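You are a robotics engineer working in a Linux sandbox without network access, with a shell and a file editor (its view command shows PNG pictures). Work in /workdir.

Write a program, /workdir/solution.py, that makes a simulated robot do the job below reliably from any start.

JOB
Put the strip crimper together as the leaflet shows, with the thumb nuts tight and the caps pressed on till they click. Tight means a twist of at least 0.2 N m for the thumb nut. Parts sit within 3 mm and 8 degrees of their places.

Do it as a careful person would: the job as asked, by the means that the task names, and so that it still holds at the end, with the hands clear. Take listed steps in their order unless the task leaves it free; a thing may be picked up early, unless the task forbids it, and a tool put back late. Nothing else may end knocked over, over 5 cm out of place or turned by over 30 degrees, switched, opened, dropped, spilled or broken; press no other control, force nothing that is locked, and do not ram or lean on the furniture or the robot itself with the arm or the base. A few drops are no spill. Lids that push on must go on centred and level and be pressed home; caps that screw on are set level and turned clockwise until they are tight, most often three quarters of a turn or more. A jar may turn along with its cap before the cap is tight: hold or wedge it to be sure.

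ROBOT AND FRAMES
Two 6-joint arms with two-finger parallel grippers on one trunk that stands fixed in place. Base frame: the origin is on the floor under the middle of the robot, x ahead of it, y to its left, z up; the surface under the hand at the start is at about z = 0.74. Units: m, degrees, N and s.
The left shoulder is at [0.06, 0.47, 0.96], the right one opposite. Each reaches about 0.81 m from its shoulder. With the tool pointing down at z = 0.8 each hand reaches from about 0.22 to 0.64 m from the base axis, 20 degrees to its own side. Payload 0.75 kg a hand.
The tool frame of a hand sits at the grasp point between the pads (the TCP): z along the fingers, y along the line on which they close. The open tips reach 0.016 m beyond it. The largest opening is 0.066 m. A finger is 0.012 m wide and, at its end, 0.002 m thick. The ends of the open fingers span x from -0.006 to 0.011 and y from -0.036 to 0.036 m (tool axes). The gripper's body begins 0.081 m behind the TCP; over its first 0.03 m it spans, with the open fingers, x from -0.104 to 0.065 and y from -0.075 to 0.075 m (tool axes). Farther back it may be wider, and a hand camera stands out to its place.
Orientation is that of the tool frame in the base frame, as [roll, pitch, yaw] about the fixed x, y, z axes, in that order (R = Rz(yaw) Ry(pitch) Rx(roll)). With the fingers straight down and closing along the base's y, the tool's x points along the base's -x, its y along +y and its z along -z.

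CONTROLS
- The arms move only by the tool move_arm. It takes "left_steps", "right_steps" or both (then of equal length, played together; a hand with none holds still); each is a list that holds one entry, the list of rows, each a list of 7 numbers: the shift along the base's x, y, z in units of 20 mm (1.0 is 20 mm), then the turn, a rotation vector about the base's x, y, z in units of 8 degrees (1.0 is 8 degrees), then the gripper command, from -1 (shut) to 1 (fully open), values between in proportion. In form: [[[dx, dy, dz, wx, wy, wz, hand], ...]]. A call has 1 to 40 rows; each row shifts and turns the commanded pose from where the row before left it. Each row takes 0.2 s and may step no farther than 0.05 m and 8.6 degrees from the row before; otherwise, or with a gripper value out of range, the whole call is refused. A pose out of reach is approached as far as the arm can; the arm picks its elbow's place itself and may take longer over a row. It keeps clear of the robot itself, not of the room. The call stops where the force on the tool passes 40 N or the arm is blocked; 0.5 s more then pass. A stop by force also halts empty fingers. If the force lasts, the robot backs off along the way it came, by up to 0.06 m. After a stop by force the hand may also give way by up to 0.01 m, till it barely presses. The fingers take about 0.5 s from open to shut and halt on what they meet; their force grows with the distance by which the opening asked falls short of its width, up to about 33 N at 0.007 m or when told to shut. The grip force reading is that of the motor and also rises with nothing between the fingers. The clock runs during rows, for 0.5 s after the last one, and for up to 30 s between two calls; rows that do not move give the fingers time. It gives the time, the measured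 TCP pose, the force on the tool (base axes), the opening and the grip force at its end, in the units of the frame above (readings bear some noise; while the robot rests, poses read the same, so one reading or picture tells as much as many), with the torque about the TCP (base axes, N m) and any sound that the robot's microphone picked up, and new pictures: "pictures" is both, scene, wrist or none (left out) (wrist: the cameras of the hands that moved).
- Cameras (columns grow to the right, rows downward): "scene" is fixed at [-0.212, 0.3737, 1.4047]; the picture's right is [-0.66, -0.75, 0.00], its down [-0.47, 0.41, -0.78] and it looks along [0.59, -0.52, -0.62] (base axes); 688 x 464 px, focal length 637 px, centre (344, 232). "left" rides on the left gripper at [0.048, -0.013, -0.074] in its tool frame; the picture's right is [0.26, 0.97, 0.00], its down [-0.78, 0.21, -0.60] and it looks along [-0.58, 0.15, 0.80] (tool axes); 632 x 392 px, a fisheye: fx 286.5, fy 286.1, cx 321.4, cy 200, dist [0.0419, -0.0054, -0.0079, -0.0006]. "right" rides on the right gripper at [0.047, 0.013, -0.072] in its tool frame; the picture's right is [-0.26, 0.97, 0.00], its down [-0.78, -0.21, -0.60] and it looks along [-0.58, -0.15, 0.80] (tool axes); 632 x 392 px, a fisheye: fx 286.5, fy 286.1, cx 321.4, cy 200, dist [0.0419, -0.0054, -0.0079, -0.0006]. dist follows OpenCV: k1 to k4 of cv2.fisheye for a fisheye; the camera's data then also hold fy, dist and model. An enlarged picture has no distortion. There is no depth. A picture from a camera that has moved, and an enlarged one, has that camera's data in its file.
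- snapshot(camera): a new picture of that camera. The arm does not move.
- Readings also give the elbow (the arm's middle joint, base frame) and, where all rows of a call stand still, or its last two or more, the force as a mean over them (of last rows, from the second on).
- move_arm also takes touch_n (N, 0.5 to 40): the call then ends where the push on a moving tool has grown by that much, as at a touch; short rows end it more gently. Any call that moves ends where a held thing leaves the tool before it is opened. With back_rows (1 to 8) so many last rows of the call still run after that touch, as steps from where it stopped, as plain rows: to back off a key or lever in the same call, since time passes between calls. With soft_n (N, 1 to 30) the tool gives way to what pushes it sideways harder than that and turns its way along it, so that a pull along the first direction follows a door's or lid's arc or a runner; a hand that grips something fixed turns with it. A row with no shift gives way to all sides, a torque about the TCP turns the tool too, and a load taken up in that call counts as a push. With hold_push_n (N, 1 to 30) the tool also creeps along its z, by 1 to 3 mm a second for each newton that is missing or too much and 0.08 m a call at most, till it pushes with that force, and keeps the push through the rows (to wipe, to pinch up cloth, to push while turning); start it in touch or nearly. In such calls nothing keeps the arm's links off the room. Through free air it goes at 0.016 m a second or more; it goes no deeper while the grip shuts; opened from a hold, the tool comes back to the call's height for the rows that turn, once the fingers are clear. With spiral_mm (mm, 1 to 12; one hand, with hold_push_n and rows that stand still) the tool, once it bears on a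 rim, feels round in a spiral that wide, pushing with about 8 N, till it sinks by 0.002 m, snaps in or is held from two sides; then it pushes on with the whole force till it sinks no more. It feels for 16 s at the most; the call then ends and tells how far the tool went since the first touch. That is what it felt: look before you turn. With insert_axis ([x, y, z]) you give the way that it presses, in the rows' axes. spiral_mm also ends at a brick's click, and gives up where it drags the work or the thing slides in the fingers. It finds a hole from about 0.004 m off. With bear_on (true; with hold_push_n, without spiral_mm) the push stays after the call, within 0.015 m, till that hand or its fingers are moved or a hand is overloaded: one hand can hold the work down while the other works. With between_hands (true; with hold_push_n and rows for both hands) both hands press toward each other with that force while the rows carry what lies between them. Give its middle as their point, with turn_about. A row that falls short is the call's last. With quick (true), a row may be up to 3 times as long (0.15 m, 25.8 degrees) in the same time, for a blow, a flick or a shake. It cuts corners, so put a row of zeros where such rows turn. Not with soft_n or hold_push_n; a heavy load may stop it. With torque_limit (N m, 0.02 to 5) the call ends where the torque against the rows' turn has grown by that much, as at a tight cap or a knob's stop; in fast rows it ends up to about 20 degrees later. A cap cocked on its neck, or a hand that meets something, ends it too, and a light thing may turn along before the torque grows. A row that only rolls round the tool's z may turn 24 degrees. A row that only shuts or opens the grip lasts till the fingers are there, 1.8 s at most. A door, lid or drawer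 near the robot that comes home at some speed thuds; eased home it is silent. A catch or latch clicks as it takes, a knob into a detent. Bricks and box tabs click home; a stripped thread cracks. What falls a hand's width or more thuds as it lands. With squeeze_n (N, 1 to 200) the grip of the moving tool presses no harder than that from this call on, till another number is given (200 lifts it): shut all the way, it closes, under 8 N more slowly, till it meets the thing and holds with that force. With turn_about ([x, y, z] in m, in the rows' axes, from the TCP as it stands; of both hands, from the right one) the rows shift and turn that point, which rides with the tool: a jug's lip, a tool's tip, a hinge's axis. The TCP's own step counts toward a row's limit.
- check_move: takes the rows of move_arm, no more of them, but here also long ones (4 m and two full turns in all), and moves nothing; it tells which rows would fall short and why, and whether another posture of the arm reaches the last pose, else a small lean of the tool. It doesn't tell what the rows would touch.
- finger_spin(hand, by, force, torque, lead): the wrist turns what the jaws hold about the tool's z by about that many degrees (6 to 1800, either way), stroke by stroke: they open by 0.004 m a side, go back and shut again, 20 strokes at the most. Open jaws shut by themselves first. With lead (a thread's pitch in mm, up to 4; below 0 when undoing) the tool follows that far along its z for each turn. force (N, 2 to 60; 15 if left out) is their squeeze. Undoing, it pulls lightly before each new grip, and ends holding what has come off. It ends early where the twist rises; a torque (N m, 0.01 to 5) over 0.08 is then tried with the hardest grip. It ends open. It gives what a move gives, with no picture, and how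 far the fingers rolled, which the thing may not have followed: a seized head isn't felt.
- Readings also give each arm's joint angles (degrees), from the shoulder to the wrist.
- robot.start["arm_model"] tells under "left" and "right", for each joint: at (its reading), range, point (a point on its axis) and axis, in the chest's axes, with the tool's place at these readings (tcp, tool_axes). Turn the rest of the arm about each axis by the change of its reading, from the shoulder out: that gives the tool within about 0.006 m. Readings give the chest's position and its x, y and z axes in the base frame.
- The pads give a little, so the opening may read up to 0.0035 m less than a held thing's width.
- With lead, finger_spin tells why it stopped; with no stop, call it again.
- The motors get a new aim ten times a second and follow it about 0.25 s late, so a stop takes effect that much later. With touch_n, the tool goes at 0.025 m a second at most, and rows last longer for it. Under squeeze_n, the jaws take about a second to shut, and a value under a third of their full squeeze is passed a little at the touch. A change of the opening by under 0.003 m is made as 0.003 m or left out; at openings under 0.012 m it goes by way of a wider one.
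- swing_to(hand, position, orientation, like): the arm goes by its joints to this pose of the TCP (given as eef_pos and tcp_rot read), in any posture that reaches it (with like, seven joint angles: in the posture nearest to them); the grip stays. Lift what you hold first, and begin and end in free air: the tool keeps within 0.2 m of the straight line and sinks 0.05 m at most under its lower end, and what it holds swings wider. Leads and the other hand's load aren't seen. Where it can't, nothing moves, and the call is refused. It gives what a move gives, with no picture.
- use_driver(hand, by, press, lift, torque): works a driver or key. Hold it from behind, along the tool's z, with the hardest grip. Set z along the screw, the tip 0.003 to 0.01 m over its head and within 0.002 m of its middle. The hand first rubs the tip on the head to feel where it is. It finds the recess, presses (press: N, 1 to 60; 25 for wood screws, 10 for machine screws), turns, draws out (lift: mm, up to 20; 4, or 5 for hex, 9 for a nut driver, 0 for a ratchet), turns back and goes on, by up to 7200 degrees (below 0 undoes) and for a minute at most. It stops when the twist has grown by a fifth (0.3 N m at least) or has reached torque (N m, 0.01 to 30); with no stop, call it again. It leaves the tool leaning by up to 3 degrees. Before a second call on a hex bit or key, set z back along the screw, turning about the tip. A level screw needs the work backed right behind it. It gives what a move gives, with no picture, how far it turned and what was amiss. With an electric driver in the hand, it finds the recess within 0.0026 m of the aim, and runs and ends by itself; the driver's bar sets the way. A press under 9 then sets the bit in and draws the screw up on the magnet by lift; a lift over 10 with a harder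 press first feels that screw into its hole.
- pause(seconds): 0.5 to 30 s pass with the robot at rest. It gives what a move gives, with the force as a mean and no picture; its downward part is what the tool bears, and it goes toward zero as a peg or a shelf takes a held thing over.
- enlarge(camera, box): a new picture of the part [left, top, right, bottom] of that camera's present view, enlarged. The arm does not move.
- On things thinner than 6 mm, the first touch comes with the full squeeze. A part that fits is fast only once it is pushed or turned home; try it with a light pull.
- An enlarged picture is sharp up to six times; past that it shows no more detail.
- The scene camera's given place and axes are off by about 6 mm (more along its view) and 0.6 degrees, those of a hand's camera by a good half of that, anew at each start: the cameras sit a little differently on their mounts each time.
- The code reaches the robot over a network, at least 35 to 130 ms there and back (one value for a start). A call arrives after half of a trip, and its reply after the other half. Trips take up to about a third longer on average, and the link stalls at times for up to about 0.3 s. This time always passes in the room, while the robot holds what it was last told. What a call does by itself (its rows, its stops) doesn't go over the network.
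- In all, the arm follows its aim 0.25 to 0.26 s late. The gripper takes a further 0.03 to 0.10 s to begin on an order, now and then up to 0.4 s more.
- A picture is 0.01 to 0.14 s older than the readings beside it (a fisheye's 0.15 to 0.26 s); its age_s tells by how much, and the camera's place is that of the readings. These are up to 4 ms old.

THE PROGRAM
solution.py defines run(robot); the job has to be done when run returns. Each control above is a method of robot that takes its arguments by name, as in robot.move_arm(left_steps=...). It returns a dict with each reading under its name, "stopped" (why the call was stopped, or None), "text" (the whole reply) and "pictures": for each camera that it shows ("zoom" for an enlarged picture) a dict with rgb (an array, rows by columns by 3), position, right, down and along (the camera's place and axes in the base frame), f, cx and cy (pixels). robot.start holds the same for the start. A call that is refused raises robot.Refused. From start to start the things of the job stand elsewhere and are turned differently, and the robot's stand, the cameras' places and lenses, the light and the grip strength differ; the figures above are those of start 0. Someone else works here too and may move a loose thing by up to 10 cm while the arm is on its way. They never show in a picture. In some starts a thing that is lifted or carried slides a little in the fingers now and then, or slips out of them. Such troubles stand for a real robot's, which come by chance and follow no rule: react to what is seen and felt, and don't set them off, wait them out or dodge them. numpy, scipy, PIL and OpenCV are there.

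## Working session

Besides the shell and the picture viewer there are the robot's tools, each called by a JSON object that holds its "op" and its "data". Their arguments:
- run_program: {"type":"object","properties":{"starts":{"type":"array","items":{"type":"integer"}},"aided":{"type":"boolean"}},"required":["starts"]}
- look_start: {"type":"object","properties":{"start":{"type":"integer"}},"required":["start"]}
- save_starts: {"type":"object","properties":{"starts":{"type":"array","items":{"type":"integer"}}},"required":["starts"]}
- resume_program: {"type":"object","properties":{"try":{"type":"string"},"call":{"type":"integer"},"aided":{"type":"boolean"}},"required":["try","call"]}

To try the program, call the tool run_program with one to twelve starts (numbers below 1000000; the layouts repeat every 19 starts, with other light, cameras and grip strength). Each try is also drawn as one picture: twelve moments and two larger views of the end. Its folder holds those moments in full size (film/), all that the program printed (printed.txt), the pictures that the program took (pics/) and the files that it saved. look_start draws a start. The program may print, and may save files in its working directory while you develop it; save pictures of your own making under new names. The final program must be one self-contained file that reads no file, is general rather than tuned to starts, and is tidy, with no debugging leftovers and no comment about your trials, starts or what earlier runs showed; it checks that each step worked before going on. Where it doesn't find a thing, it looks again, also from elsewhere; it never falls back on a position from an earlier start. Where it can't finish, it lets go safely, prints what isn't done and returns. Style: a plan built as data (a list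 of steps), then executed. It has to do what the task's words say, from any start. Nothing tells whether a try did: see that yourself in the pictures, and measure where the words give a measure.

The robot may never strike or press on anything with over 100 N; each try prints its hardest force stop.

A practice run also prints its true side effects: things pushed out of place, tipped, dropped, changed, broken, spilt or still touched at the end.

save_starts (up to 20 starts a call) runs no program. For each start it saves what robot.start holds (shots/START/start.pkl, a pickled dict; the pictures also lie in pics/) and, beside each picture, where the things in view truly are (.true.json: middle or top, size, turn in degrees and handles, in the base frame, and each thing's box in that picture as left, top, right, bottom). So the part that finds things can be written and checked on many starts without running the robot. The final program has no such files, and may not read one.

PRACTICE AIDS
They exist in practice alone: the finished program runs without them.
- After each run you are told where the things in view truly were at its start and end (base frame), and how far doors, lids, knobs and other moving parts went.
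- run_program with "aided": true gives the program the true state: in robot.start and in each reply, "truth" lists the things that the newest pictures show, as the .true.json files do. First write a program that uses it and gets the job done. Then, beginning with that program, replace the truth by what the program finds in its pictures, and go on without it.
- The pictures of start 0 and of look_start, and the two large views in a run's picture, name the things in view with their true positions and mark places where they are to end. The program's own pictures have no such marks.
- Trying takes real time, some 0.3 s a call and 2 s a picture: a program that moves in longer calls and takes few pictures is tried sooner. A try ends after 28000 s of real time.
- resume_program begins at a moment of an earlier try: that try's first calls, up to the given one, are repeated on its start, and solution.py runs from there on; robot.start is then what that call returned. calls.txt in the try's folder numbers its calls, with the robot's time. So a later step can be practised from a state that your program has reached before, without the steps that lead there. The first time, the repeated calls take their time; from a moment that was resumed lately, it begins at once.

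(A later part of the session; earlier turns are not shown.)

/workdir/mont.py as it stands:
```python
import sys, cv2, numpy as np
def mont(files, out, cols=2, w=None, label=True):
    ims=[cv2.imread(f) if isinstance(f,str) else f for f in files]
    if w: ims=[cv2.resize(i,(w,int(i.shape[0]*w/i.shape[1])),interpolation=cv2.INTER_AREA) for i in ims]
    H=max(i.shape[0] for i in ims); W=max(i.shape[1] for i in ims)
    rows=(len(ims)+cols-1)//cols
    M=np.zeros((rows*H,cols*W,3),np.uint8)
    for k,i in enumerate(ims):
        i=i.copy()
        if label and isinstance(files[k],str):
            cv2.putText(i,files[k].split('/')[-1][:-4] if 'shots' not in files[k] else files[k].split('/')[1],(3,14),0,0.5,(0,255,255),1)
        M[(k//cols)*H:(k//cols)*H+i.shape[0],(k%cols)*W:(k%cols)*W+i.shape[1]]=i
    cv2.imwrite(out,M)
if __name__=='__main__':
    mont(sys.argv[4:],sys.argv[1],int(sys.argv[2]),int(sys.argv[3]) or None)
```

```bash
cd /workdir; cat src/3_shapes.py
```

```text
# ------------------------------------------------------------------------------------------ the things

@dataclass(eq=False)
class Kind:
    """A kind of part.  Its frame lies under its middle, with z up its axis."""
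    name: str
    radius: float
    height: float
    bore: float             # radius of the hole in its top
    fixed: np.ndarray       # edges that do not depend on the view
    solids: list            # (radius or outline, bottom, top) of what hides its edges
    period: float = 0.      # the turn after which it looks the same; 0 if it is round
    dome: float = 0.        # the height of its rounded top
    clarity: float = 1.     # the share of its edges that stand out; glossy sides mirror what is round them

    def __post_init__(self):
        def radii(outline):
            rim = polygon(outline, 0, 40)[:, 0]
            return np.interp(np.arange(720) * DEG / 2, np.arctan2(rim[:, 1], rim[:, 0]), norm(rim), period=2 * np.pi)
        self.solids = [(r if np.isscalar(r) else radii(r), z0, z1) for r, z0, z1 in self.solids]

    def model(self, eye):
        knurl = MM if abs(eye[2]) < norm(eye[:2]) else 0    # from the side, what is finely knurled shows flanks too
        e = [self.fixed] + [flanks(np.max(r), z0, z1, eye) for r, z0, z1 in self.solids if np.ptp(r) <= knurl]
        if self.dome:
            centre, size = EZ * (self.height - self.dome), np.array([self.radius, self.radius, self.dome])
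            view = (eye - centre) / size
            side = unit(np.cross(view, EZ))
            axes = np.array([side, np.cross(side, unit(view)), unit(view)])
            rim = (radial(np.linspace(.1, np.pi - .1, 30)) * np.sqrt(1 - norm(view) ** -2) + EZ / norm(view)) @ axes
            e.append(edges(centre + rim * size, np.cross(rim, view) * size, rim * size))
        e = np.concatenate(e)
        return e[~self.hides(e[:, 0], eye)]

    def span(self, T):
        """The heights of its lowest and of its highest point at a pose."""
        heights = [T[2, 3] + z * T[2, 2] + side * np.max(r) * norm(T[:2, 2])
                   for r, *ends in self.solids for z in ends for side in (-1, 1)]
        return min(heights), max(heights)

    def laid_at(self, T, point):
        """The shift that takes it from a pose to where it rests on a point."""
        return shift(point - [*apply(T, EZ * self.height / 2)[:2], self.span(T)[0]])

    def hides(self, X, eye):
        ray = X[:, None] + unit(eye - X)[:, None] * np.geomspace(.4 * MM, .07, 40)[:, None]
        r, angle, z = norm(ray[..., :2]), np.arctan2(ray[..., 1], ray[..., 0]), ray[..., 2]
        hidden = np.zeros(len(X), bool)
        for outline, z0, z1 in self.solids:
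            if not np.isscalar(outline):
                outline = outline[np.round(angle / DEG * 2).astype(int)]
            hidden |= ((r < outline - 5e-5) & (r > self.bore + 5e-5) & (z > z0) & (z < z1 - 5e-5)).any(1)
        return hidden


CHAMFER = .6 * MM


def tube(name, r, h, bore, chamfers_show=True, clarity=1.):
    c = CHAMFER
    fixed = [circle(r - c, h), circle(r, c / 3), circle(bore + c, h, 24)]
    fixed += [circle(r, h - c), circle(bore, h - c, 24)] * chamfers_show
    return Kind(name, r, h, bore + c, np.concatenate(fixed), [(r, c / 3, h - c)], clarity=clarity)


def cap(name, r, h, dome):
    return Kind(name, r, h, 0, circle(r, 0, 60), [(r, 0, h - dome)], dome=dome, clarity=.85)


def rollers():
    tooth = np.array([[18.53, -1.85, 0], [21, -1.46, 0], [23.15, -.61, 0]]) * MM
    tooth = np.r_[tooth, tooth[::-1] * [1, -1, 1]]
    flutes = np.concatenate([tooth @ rot(EZ * k * 20 * DEG).T for k in range(18)])
    hexagon = .0112 * radial(np.arange(6) * 60 * DEG)
    body = [polygon(flutes, .024), polygon(flutes, 0)]
    hub = [circle(.00633, .047), polygon(hexagon, .047, 6), circle(.0117, .024), circle(.0117, .0344)]
    return (Kind('plain roller', .023, .024, .00633, np.concatenate(body + [circle(.00633, .024)]),
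                 [(flutes, 0, .024)], 20 * DEG),
            Kind('driving roller', .023, .047, .00633, np.concatenate(body + hub),
                 [(flutes, 0, .024), (.0117, .024, .0344), (hexagon, .035, .047)], 60 * DEG))


def knob():
    angle = np.arange(48) * 7.5 * DEG
    lobes = radial(angle) * (.0227 + .00227 * np.cos(6 * angle))[:, None]
    fixed = [polygon(lobes, .02, 2), polygon(lobes, 0, 2), circle(.0063, .02)]
    return Kind('knob', .025, .02, .0063, np.concatenate(fixed), [(lobes, 0, .02)], 60 * DEG)


def thumb_nut():
    knurl = radial(np.arange(72) * 5 * DEG) * np.resize([1, .97], 72)[:, None]
    head = [polygon(r * knurl, z) for r, z in ((.0124, .014), (.013, .0134), (.013, .0045))]
    hub = [circle(.007, .004), circle(.007, CHAMFER), circle(.0064, 0), circle(.00385, 0, 24)]
    return Kind('thumb nut', .013, .014, .0039, np.concatenate(head + hub + [circle(.00385, .014, 24)]),
                [(.013 * knurl, .0045, .0134), (.007, CHAMFER, .0045)], 10 * DEG, clarity=.8)


def bridge_plate():
    corners = [radial((np.linspace(0, 90, 5) + 90 * k) * DEG) * .012 + [x * .083, y * .008, 0]
               for k, (x, y) in enumerate([(1, 1), (-1, 1), (-1, -1), (1, -1)])]
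    outline = np.concatenate(corners)
    fixed = [polygon(outline, z) for z in (0, .007)]
    fixed += [line([-.08, y, z], [.08, y, z], 30, EY * y) for y in (-.02, .02) for z in (0, .007)]
    fixed += [circle(.0124, .007, 30, (.0218, 0))] + [circle(.0034, .007, 16, (x, 0)) for x in (-.078, -.0218, .078)]
    return Kind('bridge plate', .02, .007, 0, np.concatenate(fixed), [(outline, 0, .007)], 360 * DEG)


SLEEVE = tube('spacer sleeve', .008, .034, .00335)
BUSH = tube('steel bush', .006, .034, .00335, clarity=.8)
COLLAR = tube('bronze collar', .013, .009, .00635, chamfers_show=False)
GUIDE = tube('guide roller', .011, .030, .00335)
GREEN_CAP = cap('green cap', .008, .013, .004)
RED_CAP = cap('red cap', .011, .0145, .0055)
PLAIN, DRIVING = rollers()
KNOB, NUT, BRIDGE = knob(), thumb_nut(), bridge_plate()

# The base's frame lies in the middle of its top.  Its posts: place, radius, height and chamfer.
Post = namedtuple('Post', 'name x y radius height chamfer')
STUD_A = Post('outer stud', -.078, .022, .00296, .053, .0011)
STUD_B = Post('middle stud', -.0218, .022, .00296, .053, .0011)
STUD_C = Post('other outer stud', .078, .022, .00296, .053, .0011)
SHAFT = Post('shaft', .0218, .022, .00594, .073, .0015)
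PIN_A = Post('pin', -.0235, -.038, .00296, .039, .0011)
PIN_B = Post('other pin', .0235, -.038, .00296, .039, .0011)
POSTS = STUD_A, STUD_B, STUD_C, SHAFT, PIN_A, PIN_B
BASE_HALF, BASE_SIDE, BASE_FILLET = np.array([.1, .06]), .0144, .00293
BASE_TOP = .016     # above the table


def base_outline(eye):
    """The outline of the base's slab, whose edges are rounded."""
    e = []
    for axis, sign in (0, 1), (0, -1), (1, 1), (1, -1):
        out, along = np.eye(3)[axis] * sign, np.eye(3)[1 - axis]
        depth = BASE_SIDE - BASE_FILLET if eye @ out > BASE_HALF[axis] else BASE_FILLET
        core = out * (BASE_HALF[axis] - BASE_FILLET) - EZ * depth
        n = unit(np.cross(along, eye - core))
        n *= np.sign(n @ out)
        half = along * (BASE_HALF[1 - axis] - .006)
        e.append(line(core + BASE_FILLET * n - half, core + BASE_FILLET * n + half, 50 if axis else 30, n, BLUER))
    return np.concatenate(e)


def base_model(eye):
    e = [base_outline(eye)]
    for _, x, y, r, h, c in POSTS:
        e += [circle(r - .9 * c, h, 16, (x, y)), circle(r, h - 1.1 * c, 20, (x, y)), circle(r, 0, 12, (x, y)),
              flanks(r, .003, h - c, eye, 8, (x, y))]
    e = np.concatenate(e)
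    return e[~behind_cylinders(e[:, 0], eye, [(x, y, r - 2e-4, 0, h - 1.3 * c) for _, x, y, r, h, c in POSTS])]


# A tray is a square with rounded corners.  Its frame lies in its middle, level with the top of its rim.
TRAY_HALF, TRAY_CORNER, TRAY_WALL = .13, .012, .005
TRAY_RIM, TRAY_FLOOR = .012, .004   # above the table
TRAY_EDGES = polygon(TRAY_HALF * np.array([[1, 1], [-1, 1], [-1, -1], [1, -1]]), 0, 80)


def beyond_rim(tray, X):
    """How far points lie outside the middle of a tray's rim, seen from above; negative in the tray."""
    d = abs(apply(inv(tray), X)[..., :2]) - TRAY_HALF + TRAY_CORNER
    return norm(d.clip(0)) + d.max(-1).clip(None, 0) - TRAY_CORNER + TRAY_WALL / 2


# A hand's frame lies between the ends of its fingers.  Each finger is a pyramid; its faces lie, at a height d above
# its end, at a + b d from the middle (half width) or from the opening's side (inner and outer face).
HALF_WIDTH, OUTER_HALF_WIDTH, INNER_FACE, OUTER_FACE = (.0051, .345), (.0048, .205), (0, .097), (.0019, .44)
TIPS = shift([.0034, 0, .016])     # the hand in the axes of the TCP
WIDEST = .066


def finger_edges(opening):
    def corner(width, face, x, y, d):
        return np.array([x * (width[0] + width[1] * d), y * (opening / 2 + face[0] + face[1] * d), -d])
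    e = []
    for y in -1, 1:
        far, near, outer = (HALF_WIDTH, INNER_FACE, -1, y), (HALF_WIDTH, INNER_FACE, 1, y), \
            (OUTER_HALF_WIDTH, OUTER_FACE, 1, y)
        e += [line(corner(*far, 0), corner(*far, .03), 20, (-1, -y, 0), DARKER),
              line(corner(*near, 0), corner(*far, 0), 10, (0, -y, 1), DARKER),
              line(corner(*outer, 0), corner(*outer, .03), 20, (1, y, 1), DARKER)]
    return np.concatenate(e)


def behind_fingers(X, eye, opening, margin=.7 * MM):
    hidden = np.zeros(len(X), bool)
    half = opening / 2
    for y in -1, 1:
        blade = [(0, 0, 1, margin), (0, -y, -INNER_FACE[1], margin - half),
                 (0, y, OUTER_FACE[1], half + OUTER_FACE[0] + margin)]
        blade += [(x, 0, HALF_WIDTH[1], HALF_WIDTH[0] + margin) for x in (-1, 1)]
        root = [(0, 0, 1, -.047), (0, -y, 0, -half - .007), (0, y, 0, half + .05), (1, 0, 0, .023), (-1, 0, 0, .023)]
        hidden |= behind_planes(X, eye, blade) | behind_planes(X, eye, root)
    return hidden
```

```bash
cd /workdir; grep -n "anchor()" solution.py; sed -n '/^def run/,$p' solution.py; sed -n '/def anchor/,/^$/p' solution.py; for s in $(seq 422 433); do echo "== $s: $(wc -l < runs/037_start$s/calls.txt) calls; $(cat runs/037_start$s/printed.txt | head -3)"; grep swing_to runs/037_start$s/calls.txt | awk '{printf "%s@%s ", $1, $2}'; echo; done
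```

```text
1176:            arm.anchor()
1749:                arm.anchor()
1825:        arm.anchor()
1834:        arm.anchor()
1882:            self.busy.anchor()
def run(robot):
    job, steps = Job(robot), list(PLAN)
    try:
        job.prepare()
        while steps:
            job.carry_out(steps[0])
            steps.pop(0)
        print('The strip crimper is assembled.')
    except (Trouble, robot.Refused) as trouble:
        print(f'Stopped: {trouble}. Not done: {", ".join(step.kind.name for step in steps)}.')
    job.leave(steps[0] if steps else None)
    def anchor(self):
        """Gives the robot an aim that is known here: the one that keeps the arm where it is."""
        self.aim = self.tcp(self.q + self.lag[:, 0])
        angles = Rotation.from_matrix(self.aim[:3, :3]).as_euler('xyz', degrees=True)
        with suppress(self.robot.Refused):  # as it is next to the robot's body, where the aim is about that anyway
            self.read(self.robot.swing_to(hand=self.side, position=self.aim[:3, 3].tolist(),
                                          orientation=angles.tolist(), like=self.reply[f'{self.side}_joint angles']))

== 422: 1218 calls; The strip crimper is assembled.
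1@0.8 5@6.0 574@745.7 578@751.0 814@1064.6 816@1067.1 1216@1632.0 
== 423: 1119 calls; The strip crimper is assembled.
1@0.8 5@5.0 210@289.7 212@292.1 897@1119.4 899@1121.2 1117@1405.8 
== 424: 1333 calls; The strip crimper is assembled.
1@0.8 5@5.6 1331@1630.7 
== 425: 1100 calls; The strip crimper is assembled.
1@0.8 5@4.9 204@277.9 206@280.3 1098@1424.4 
== 426: 1109 calls; The strip crimper is assembled.
1@0.8 5@4.6 873@1040.0 875@1041.7 1107@1329.4 
== 427: 1123 calls; The strip crimper is assembled.
1@0.8 5@5.1 1121@1356.4 
== 428: 1413 calls; The strip crimper is assembled.
1@0.8 5@5.2 392@476.4 394@478.7 1075@1286.9 1077@1288.7 1411@1671.7 
== 429: 1198 calls; The strip crimper is assembled.
1@0.8 5@5.6 1196@1508.4 
== 430: 447 calls; Stopped: no plain roller is to be seen. Not done: plain roller, driving roller, guide roller, guide roller, green cap, green cap, bridge plate, thumb nut, thumb nut, thumb nut, knob, red cap.
1@0.8 5@4.8 223@281.1 225@283.4 293@366.1 294@366.8 372@513.3 373@514.0 446@662.1 
== 431: 1139 calls; The strip crimper is assembled.
1@0.8 5@5.4 1137@1464.5 
== 432: 1171 calls; The strip crimper is assembled.
1@0.8 5@5.5 1169@1433.8 
== 433: 1136 calls; The strip crimper is assembled.
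1@0.8 5@4.7 499@617.8 500@618.6 1044@1318.7 1046@1320.4 1134@1415.7 
```

```bash
cd /workdir; sed -n '/def recover/,/^$/p;/def attempt/,/^$/p;/def do_step/,/^$/p' solution.py; tail -90 solution.py
```

```text
        def attempt(moving):
            step = np.zeros(6)
            step[moving] = np.linalg.lstsq(J[:, moving], error, rcond=None)[0]
            return norm(J @ step - error) ** 2 + self.STARTING @ moving, step
        step = min((attempt(np.array(moving)) for moving in product((False, True), repeat=6)), key=lambda a: a[0])[1]
        self.follow(np.linspace(self.q, self.q + step, rows + 1)[1:], free)

    def attempt(self, step):
        if self.held is None:
            self.draw_near()
            self.fetch(step.kind)
        yaw = self.bring_over(step)
        with self.trying(self.hand_at(step, step.seat, yaw)):
            for gate in step.gates:
                yaw = self.pass_gate(step, gate, yaw)
            self.finish(step, yaw)

        if not (part and self.accept(step, part)):
            raise Trouble(f'the {step.kind.name} is not in its place')

    def attempt(self, step):
        if self.held is None:
            self.draw_near()
            self.fetch(step.kind)
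        yaw = self.bring_over(step)
        with self.trying(self.hand_at(step, step.seat, yaw)):
            for gate in step.gates:
                yaw = self.pass_gate(step, gate, yaw)
            self.finish(step, yaw)

    def free_hand(self, step):
        """Gets the hand clear and empty after some trouble; what is on its post stays there."""
        arm = self.busy
        arm.anchor()
        if self.held and not self.holds():
            self.miss(self.held.kind, np.r_[arm.hand()[:2, 3], TABLE + SURFACES])
            self.held = None
        if self.held and arm is self.right:
            foot = self.foot(step)
            if norm(foot[:2]) < .005 and foot[2] < step.gates[0] - .003:
                self.let_go()
        arm.rise(CLEAR)
        arm.anchor()
        arm.grip = 0 if self.held else WIDEST
        if arm is self.right:
            self.find_base()
        if self.held:
            self.set_down(self.free_spot(replace(self.held, T=arm.hand() @ self.held.T)))

    def go_on(self, step):
        """Goes on with a step that went wrong, from wherever its part has got to."""
        arm, point = self.right, apply(self.base, [step.post.x, step.post.y, step.seat])
        if self.busy is arm:
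            arm.grip = WIDEST
            self.go_over(arm, arm.view(point, .2, lean=-12 * DEG))
            self.measure_base()
            part = self.on_post(step, 0)
            if part and self.accept(step, part):
                return None
            if part:
                hand = self.choose_grasp(part)
                with self.trying(hand):
                    self.take(part, hand)
                if step.finish != 'slide_home' and self.foot(step)[2] < step.gates[0] - .003:
                    return self.finish(step, heading(inv(self.base) @ part.T))
        return self.attempt(step)

    def carry_out(self, step):
        self.fast, self.right.heard, failed = False, '', None
        for _ in range(8):
            try:
                if failed is None:
                    return self.attempt(step)
                self.free_hand(step)
                return self.go_on(step)
            except (Trouble, self.robot.Refused) as trouble:
                if isinstance(trouble, Missing) and isinstance(failed, Missing):
                    raise
                failed = trouble
        raise Trouble(failed)

    def leave(self, step):
        """Sets down what is still held and takes the hands clear."""
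        for _ in range(4):
            try:
                if self.held:
                    self.free_hand(step)
            except (Trouble, self.robot.Refused) as trouble:
                print(f'While setting a part down: {trouble}.')
        try:
            self.busy.anchor()
            self.park(self.busy)
        except (Trouble, self.robot.Refused) as trouble:
            print(f'The hand could not be taken clear: {trouble}.')


def run(robot):
    job, steps = Job(robot), list(PLAN)
    try:
        job.prepare()
        while steps:
            job.carry_out(steps[0])
            steps.pop(0)
        print('The strip crimper is assembled.')
    except (Trouble, robot.Refused) as trouble:
        print(f'Stopped: {trouble}. Not done: {", ".join(step.kind.name for step in steps)}.')
    job.leave(steps[0] if steps else None)
```

```bash
cd /workdir; cat > tmp/rec037.py <<'E'
import sys, glob, re
sys.path.insert(0, '/workdir')
import cv2, numpy as np
from mont import mont
events = [(422,574),(422,814),(423,210),(423,897),(425,204),(426,873),(428,392),(428,1075),(433,499),(433,1044),(430,223)]
for name, evs in (('m1', events[:4]), ('m2', events[4:8]), ('m3', events[8:])):
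    ims = []
    for s, c in evs:
        calls = [l.split() for l in open(f'runs/037_start{s}/calls.txt')]
        en = [int(l[0]) for l in calls if l[-1] == 'enlarge']
        pics = sorted(glob.glob(f'runs/037_start{s}/pics/*_zoom.png'), key=lambda p: int(re.findall(r'(\d+)_zoom', p)[0]))
        assert len(en) == len(pics), (s, len(en), len(pics))
        k = sum(e < c for e in en)
        for j in (k-3, k-2, k-1, k, k+1, k+2):
            im = cv2.resize(cv2.imread(pics[j]), (300, 300), interpolation=cv2.INTER_AREA)
            cv2.putText(im, f'{s} call {en[j]} ({"before" if j < k else "after"} {c})', (3, 14), 0, .5, (0, 255, 255), 1)
            ims.append(im)
    mont(ims, f'tmp/{name}.png', 6)
E
python3 tmp/rec037.py
```

```text
(no output)
```

View /workdir/tmp/m1.png

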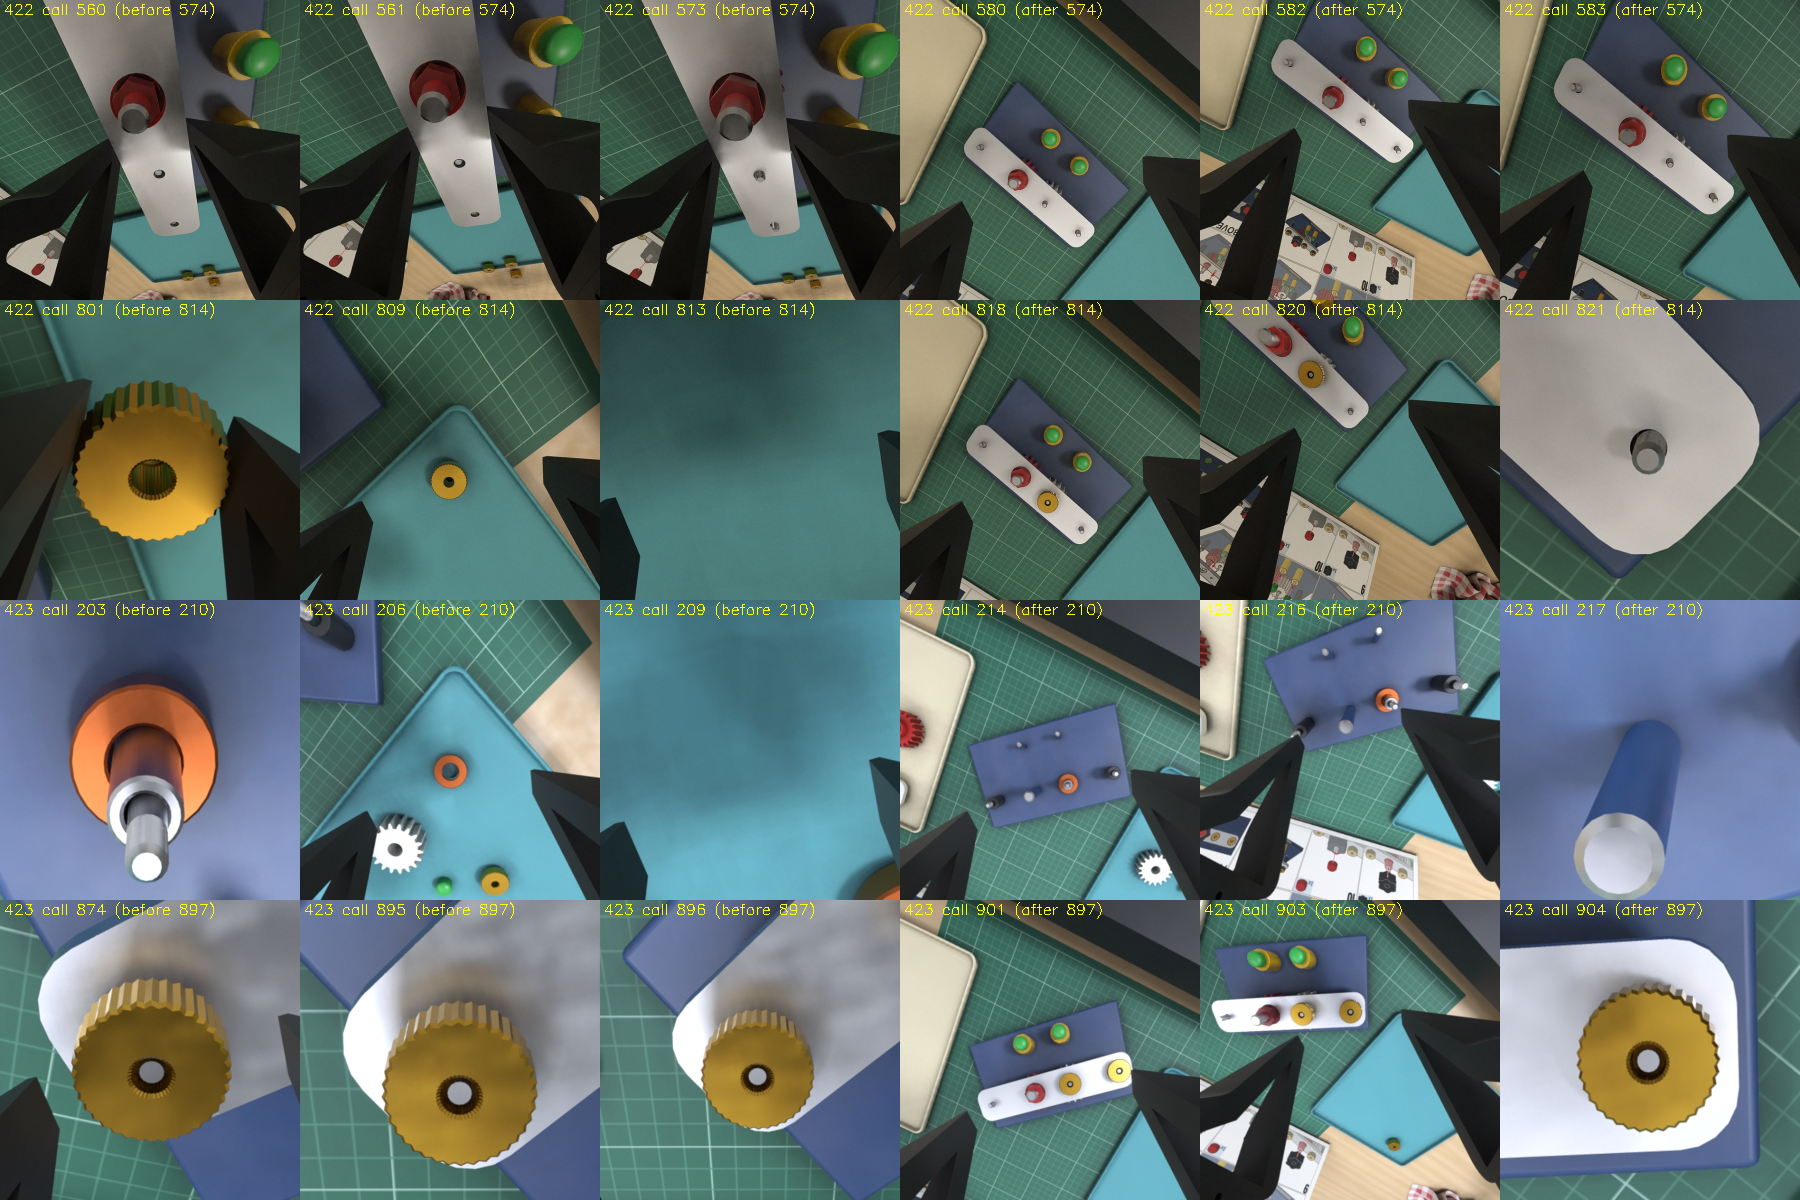

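View /workdir/tmp/m2.png

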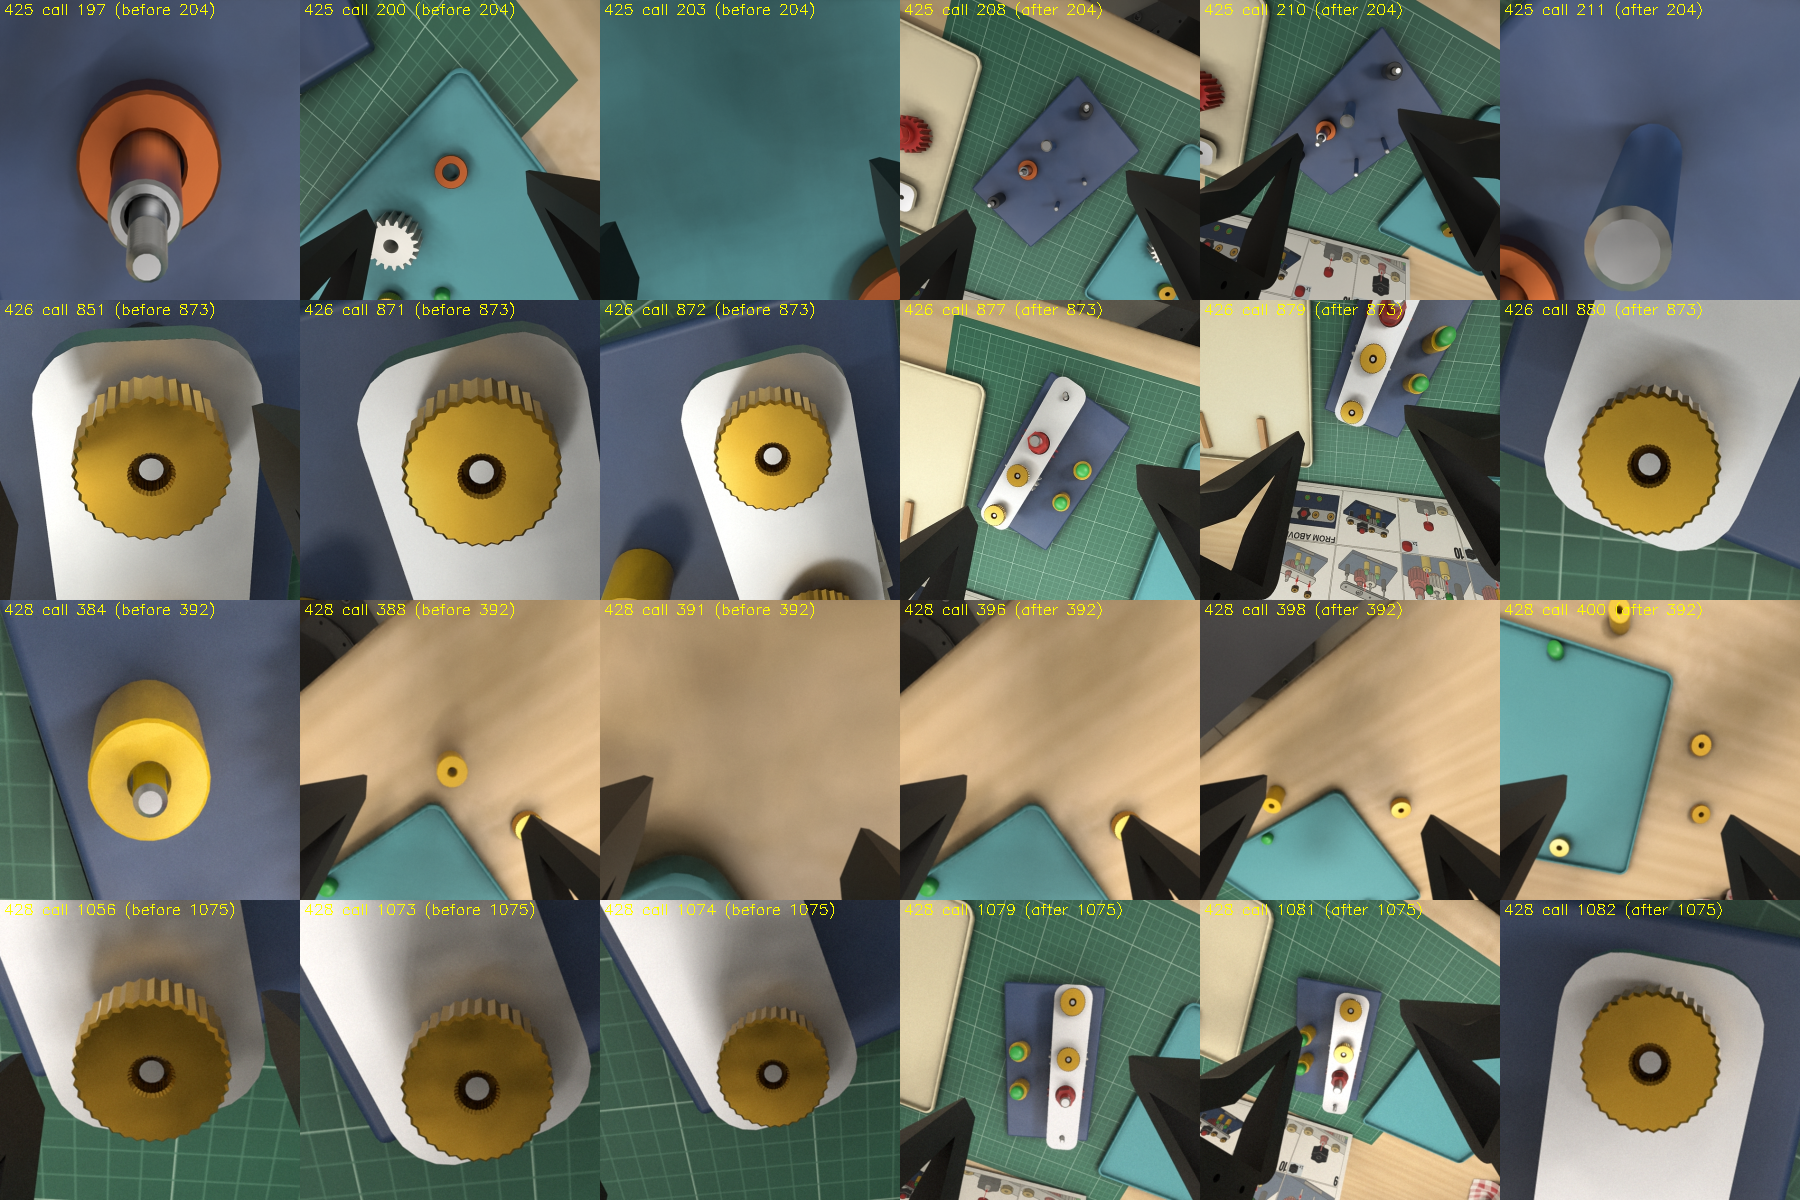

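View /workdir/tmp/m3.png

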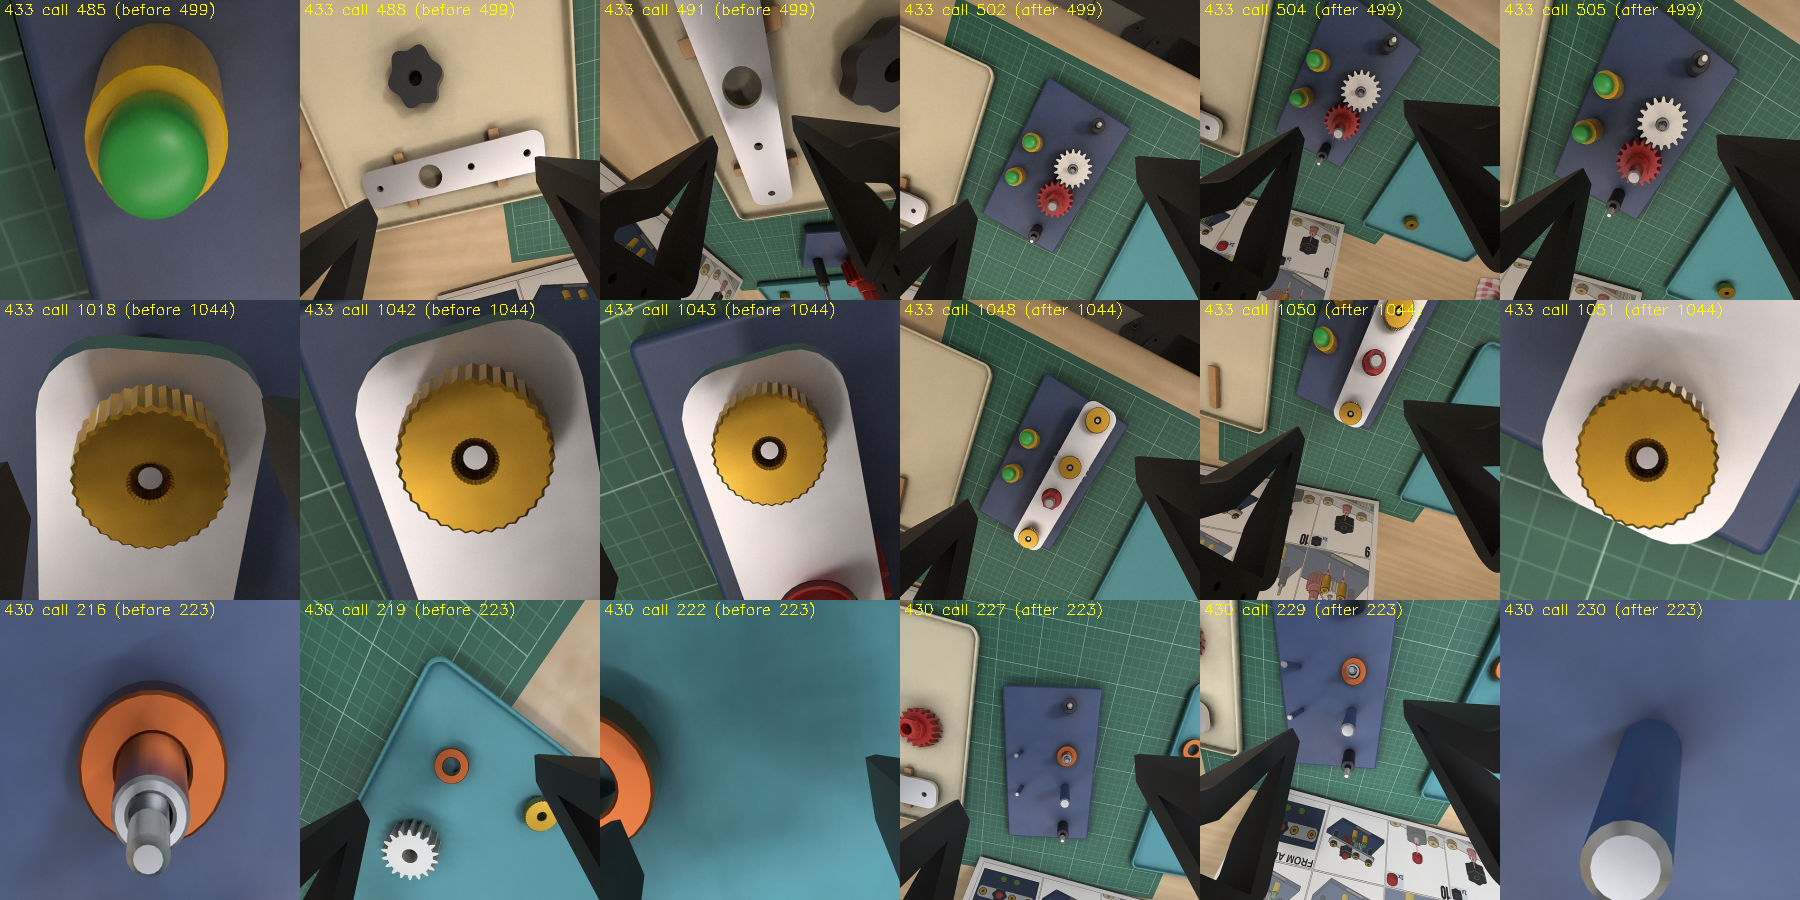

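```bash
cd /workdir; sed -n '/def accept/,/^$/p;/def finish/,/^$/p;/def screw/,/^$/p' solution.py; sed -n 486,530p runs/037_start433/calls.txt | tr '\n' ';'; python3 - <<'E'
import sys, glob, re
sys.path.insert(0, '/workdir')
import cv2
from mont import mont
s=433
calls = [l.split() for l in open(f'runs/037_start{s}/calls.txt')]
en = [int(l[0]) for l in calls if l[-1] == 'enlarge']
pics = sorted(glob.glob(f'runs/037_start{s}/pics/*_zoom.png'), key=lambda p: int(re.findall(r'(\d+)_zoom', p)[0]))
k = sum(e < 499 for e in en)
ims=[]
for j in (k-2,k-1,k,k+3,k+4,k+5,k+6,k+7):
    im = cv2.resize(cv2.imread(pics[j]), (400, 400), interpolation=cv2.INTER_AREA)
    cv2.putText(im, f'{s} call {en[j]}', (3, 14), 0, .5, (0, 255, 255), 1); ims.append(im)
mont(ims,'tmp/m.png',4)
E
cmp solution.py runs/037_start433/solution.py && echo "solution.py is the one that was run"
```

```text
    def screw(self, step, yaw):
        """Sets a nut on its thread and runs it down stroke by stroke, then tightens it."""
        arm, stiff, twists = self.right, False, []
        if self.foot(step)[2] > THREAD - MM:
            arm.glide(self.hand_at(step, THREAD, yaw), .005, free=False)
            arm.push(self.hand_at(step, self.foot(step)[2], yaw), 3)
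            self.measure_held()
        for _ in range(20):
            nut = arm.hand() @ self.held.T
            if stiff:
                twists.append(self.tighten())
                self.fast = max(twists) > min(TIGHT[:len(twists)])
                stiff = twists[-1] > .12
            else:
                stiff = self.stroke(slowly=self.foot(step)[2] < step.seat + .002)
            strayed = stiff or norm((arm.hand() @ self.held.T - nut)[:2, 3]) > 2.5 * MM
            self.let_go(ROOM if strayed or self.fast else .008)
            if self.fast:
                return
            if strayed:     # fingers that slip on the nut creep off its middle, and would catch on it going back
                arm.glide(shift(EZ * .012) @ self.round_nut(nut))
            arm.roll(-STROKE)
            self.grip_nut(upright(nut[:3, 3], heading(nut)), firmly=stiff)
        raise Trouble(f'the {step.kind.name} does not get tight')

    def accept(self, step, part):
        """Takes note of a part if it is fast and in its place."""
        T = inv(self.base) @ part.T
        if self.is_fast(step) and T[2, 3] < step.seat + .0025 and T[2, 2] > np.cos(5 * DEG):
            self.fitted.append(Part(step.kind, T))
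            return True
        return False

    def finish(self, step, yaw):
        getattr(self, step.finish)(step, yaw)
        self.right.rise(self.base[2, 3] + SHAFT.height + .012)
        self.right.rest(2, grip=WIDEST)
        part = self.on_post(step, yaw)
        if not (part and self.accept(step, part)):
            raise Trouble(f'the {step.kind.name} is not in its place')

486 599.7 s move_arm;487 601.7 s move_arm;488 601.7 s enlarge;489 606.0 s move_arm;490 607.5 s move_arm;491 607.6 s enlarge;492 608.8 s move_arm;493 609.8 s move_arm;494 610.8 s move_arm;495 612.2 s move_arm;496 613.7 s move_arm;497 615.1 s move_arm;498 617.0 s move_arm;499 617.8 s swing_to;500 618.6 s swing_to;501 622.0 s move_arm;502 622.1 s enlarge;503 624.8 s move_arm;504 624.8 s enlarge;505 624.9 s enlarge;506 625.1 s enlarge;507 627.4 s move_arm;508 627.4 s enlarge;509 631.5 s move_arm;510 633.1 s move_arm;511 633.1 s enlarge;512 634.4 s move_arm;513 635.8 s move_arm;514 637.4 s move_arm;515 638.7 s move_arm;516 640.3 s move_arm;517 644.3 s move_arm;518 644.4 s enlarge;519 644.5 s enlarge;520 646.0 s move_arm;521 646.0 s enlarge;522 646.2 s enlarge;523 647.4 s move_arm;524 648.4 s move_arm;525 649.6 s move_arm;526 650.7 s move_arm;527 650.8 s enlarge;528 650.9 s enlarge;529 652.0 s move_arm;530 652.9 s move_arm;solution.py is the one that was run
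```

View /workdir/tmp/m.png

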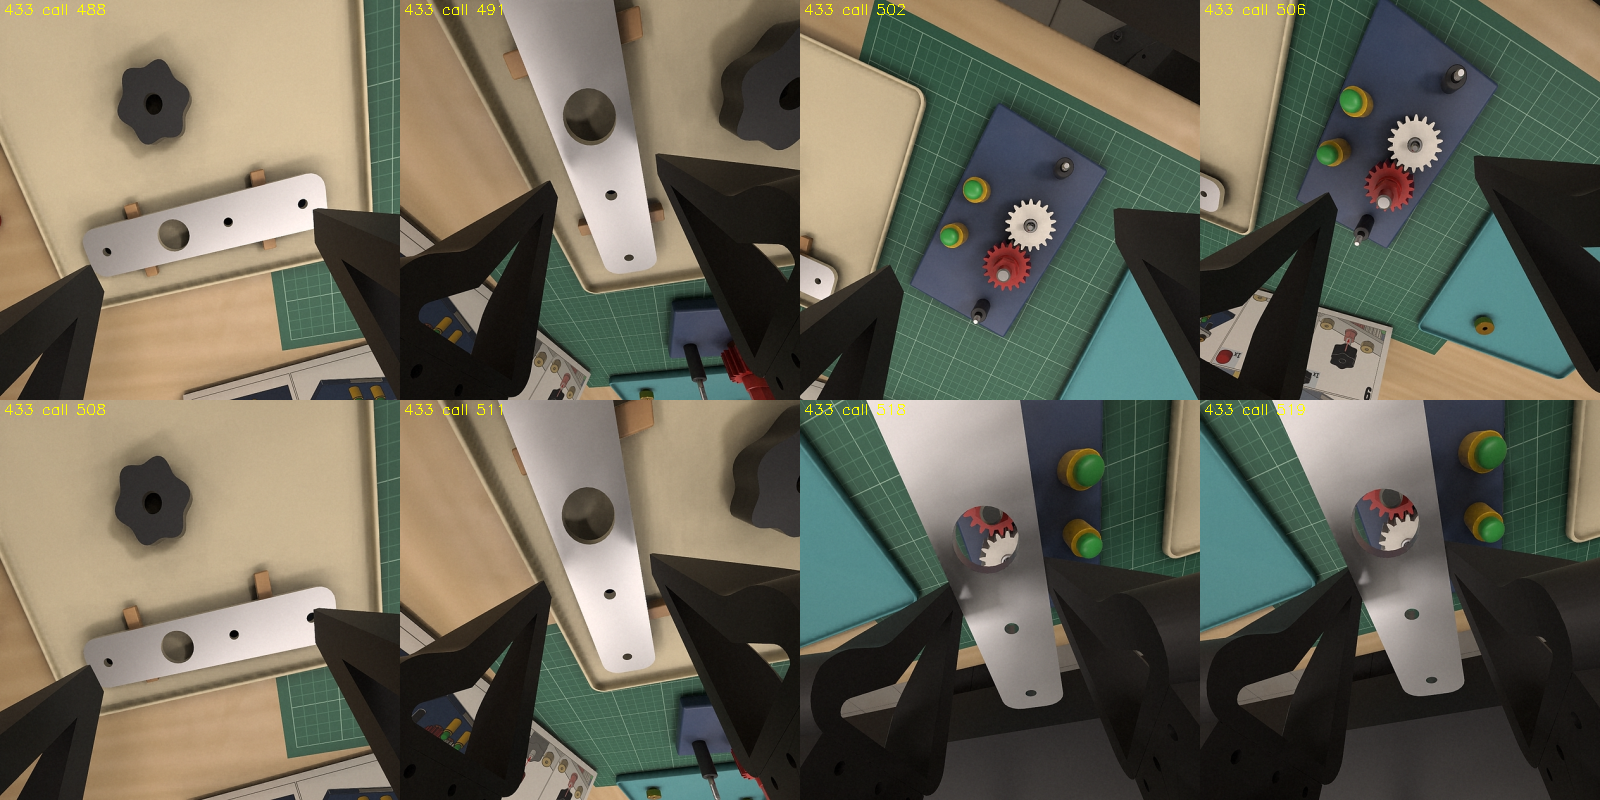

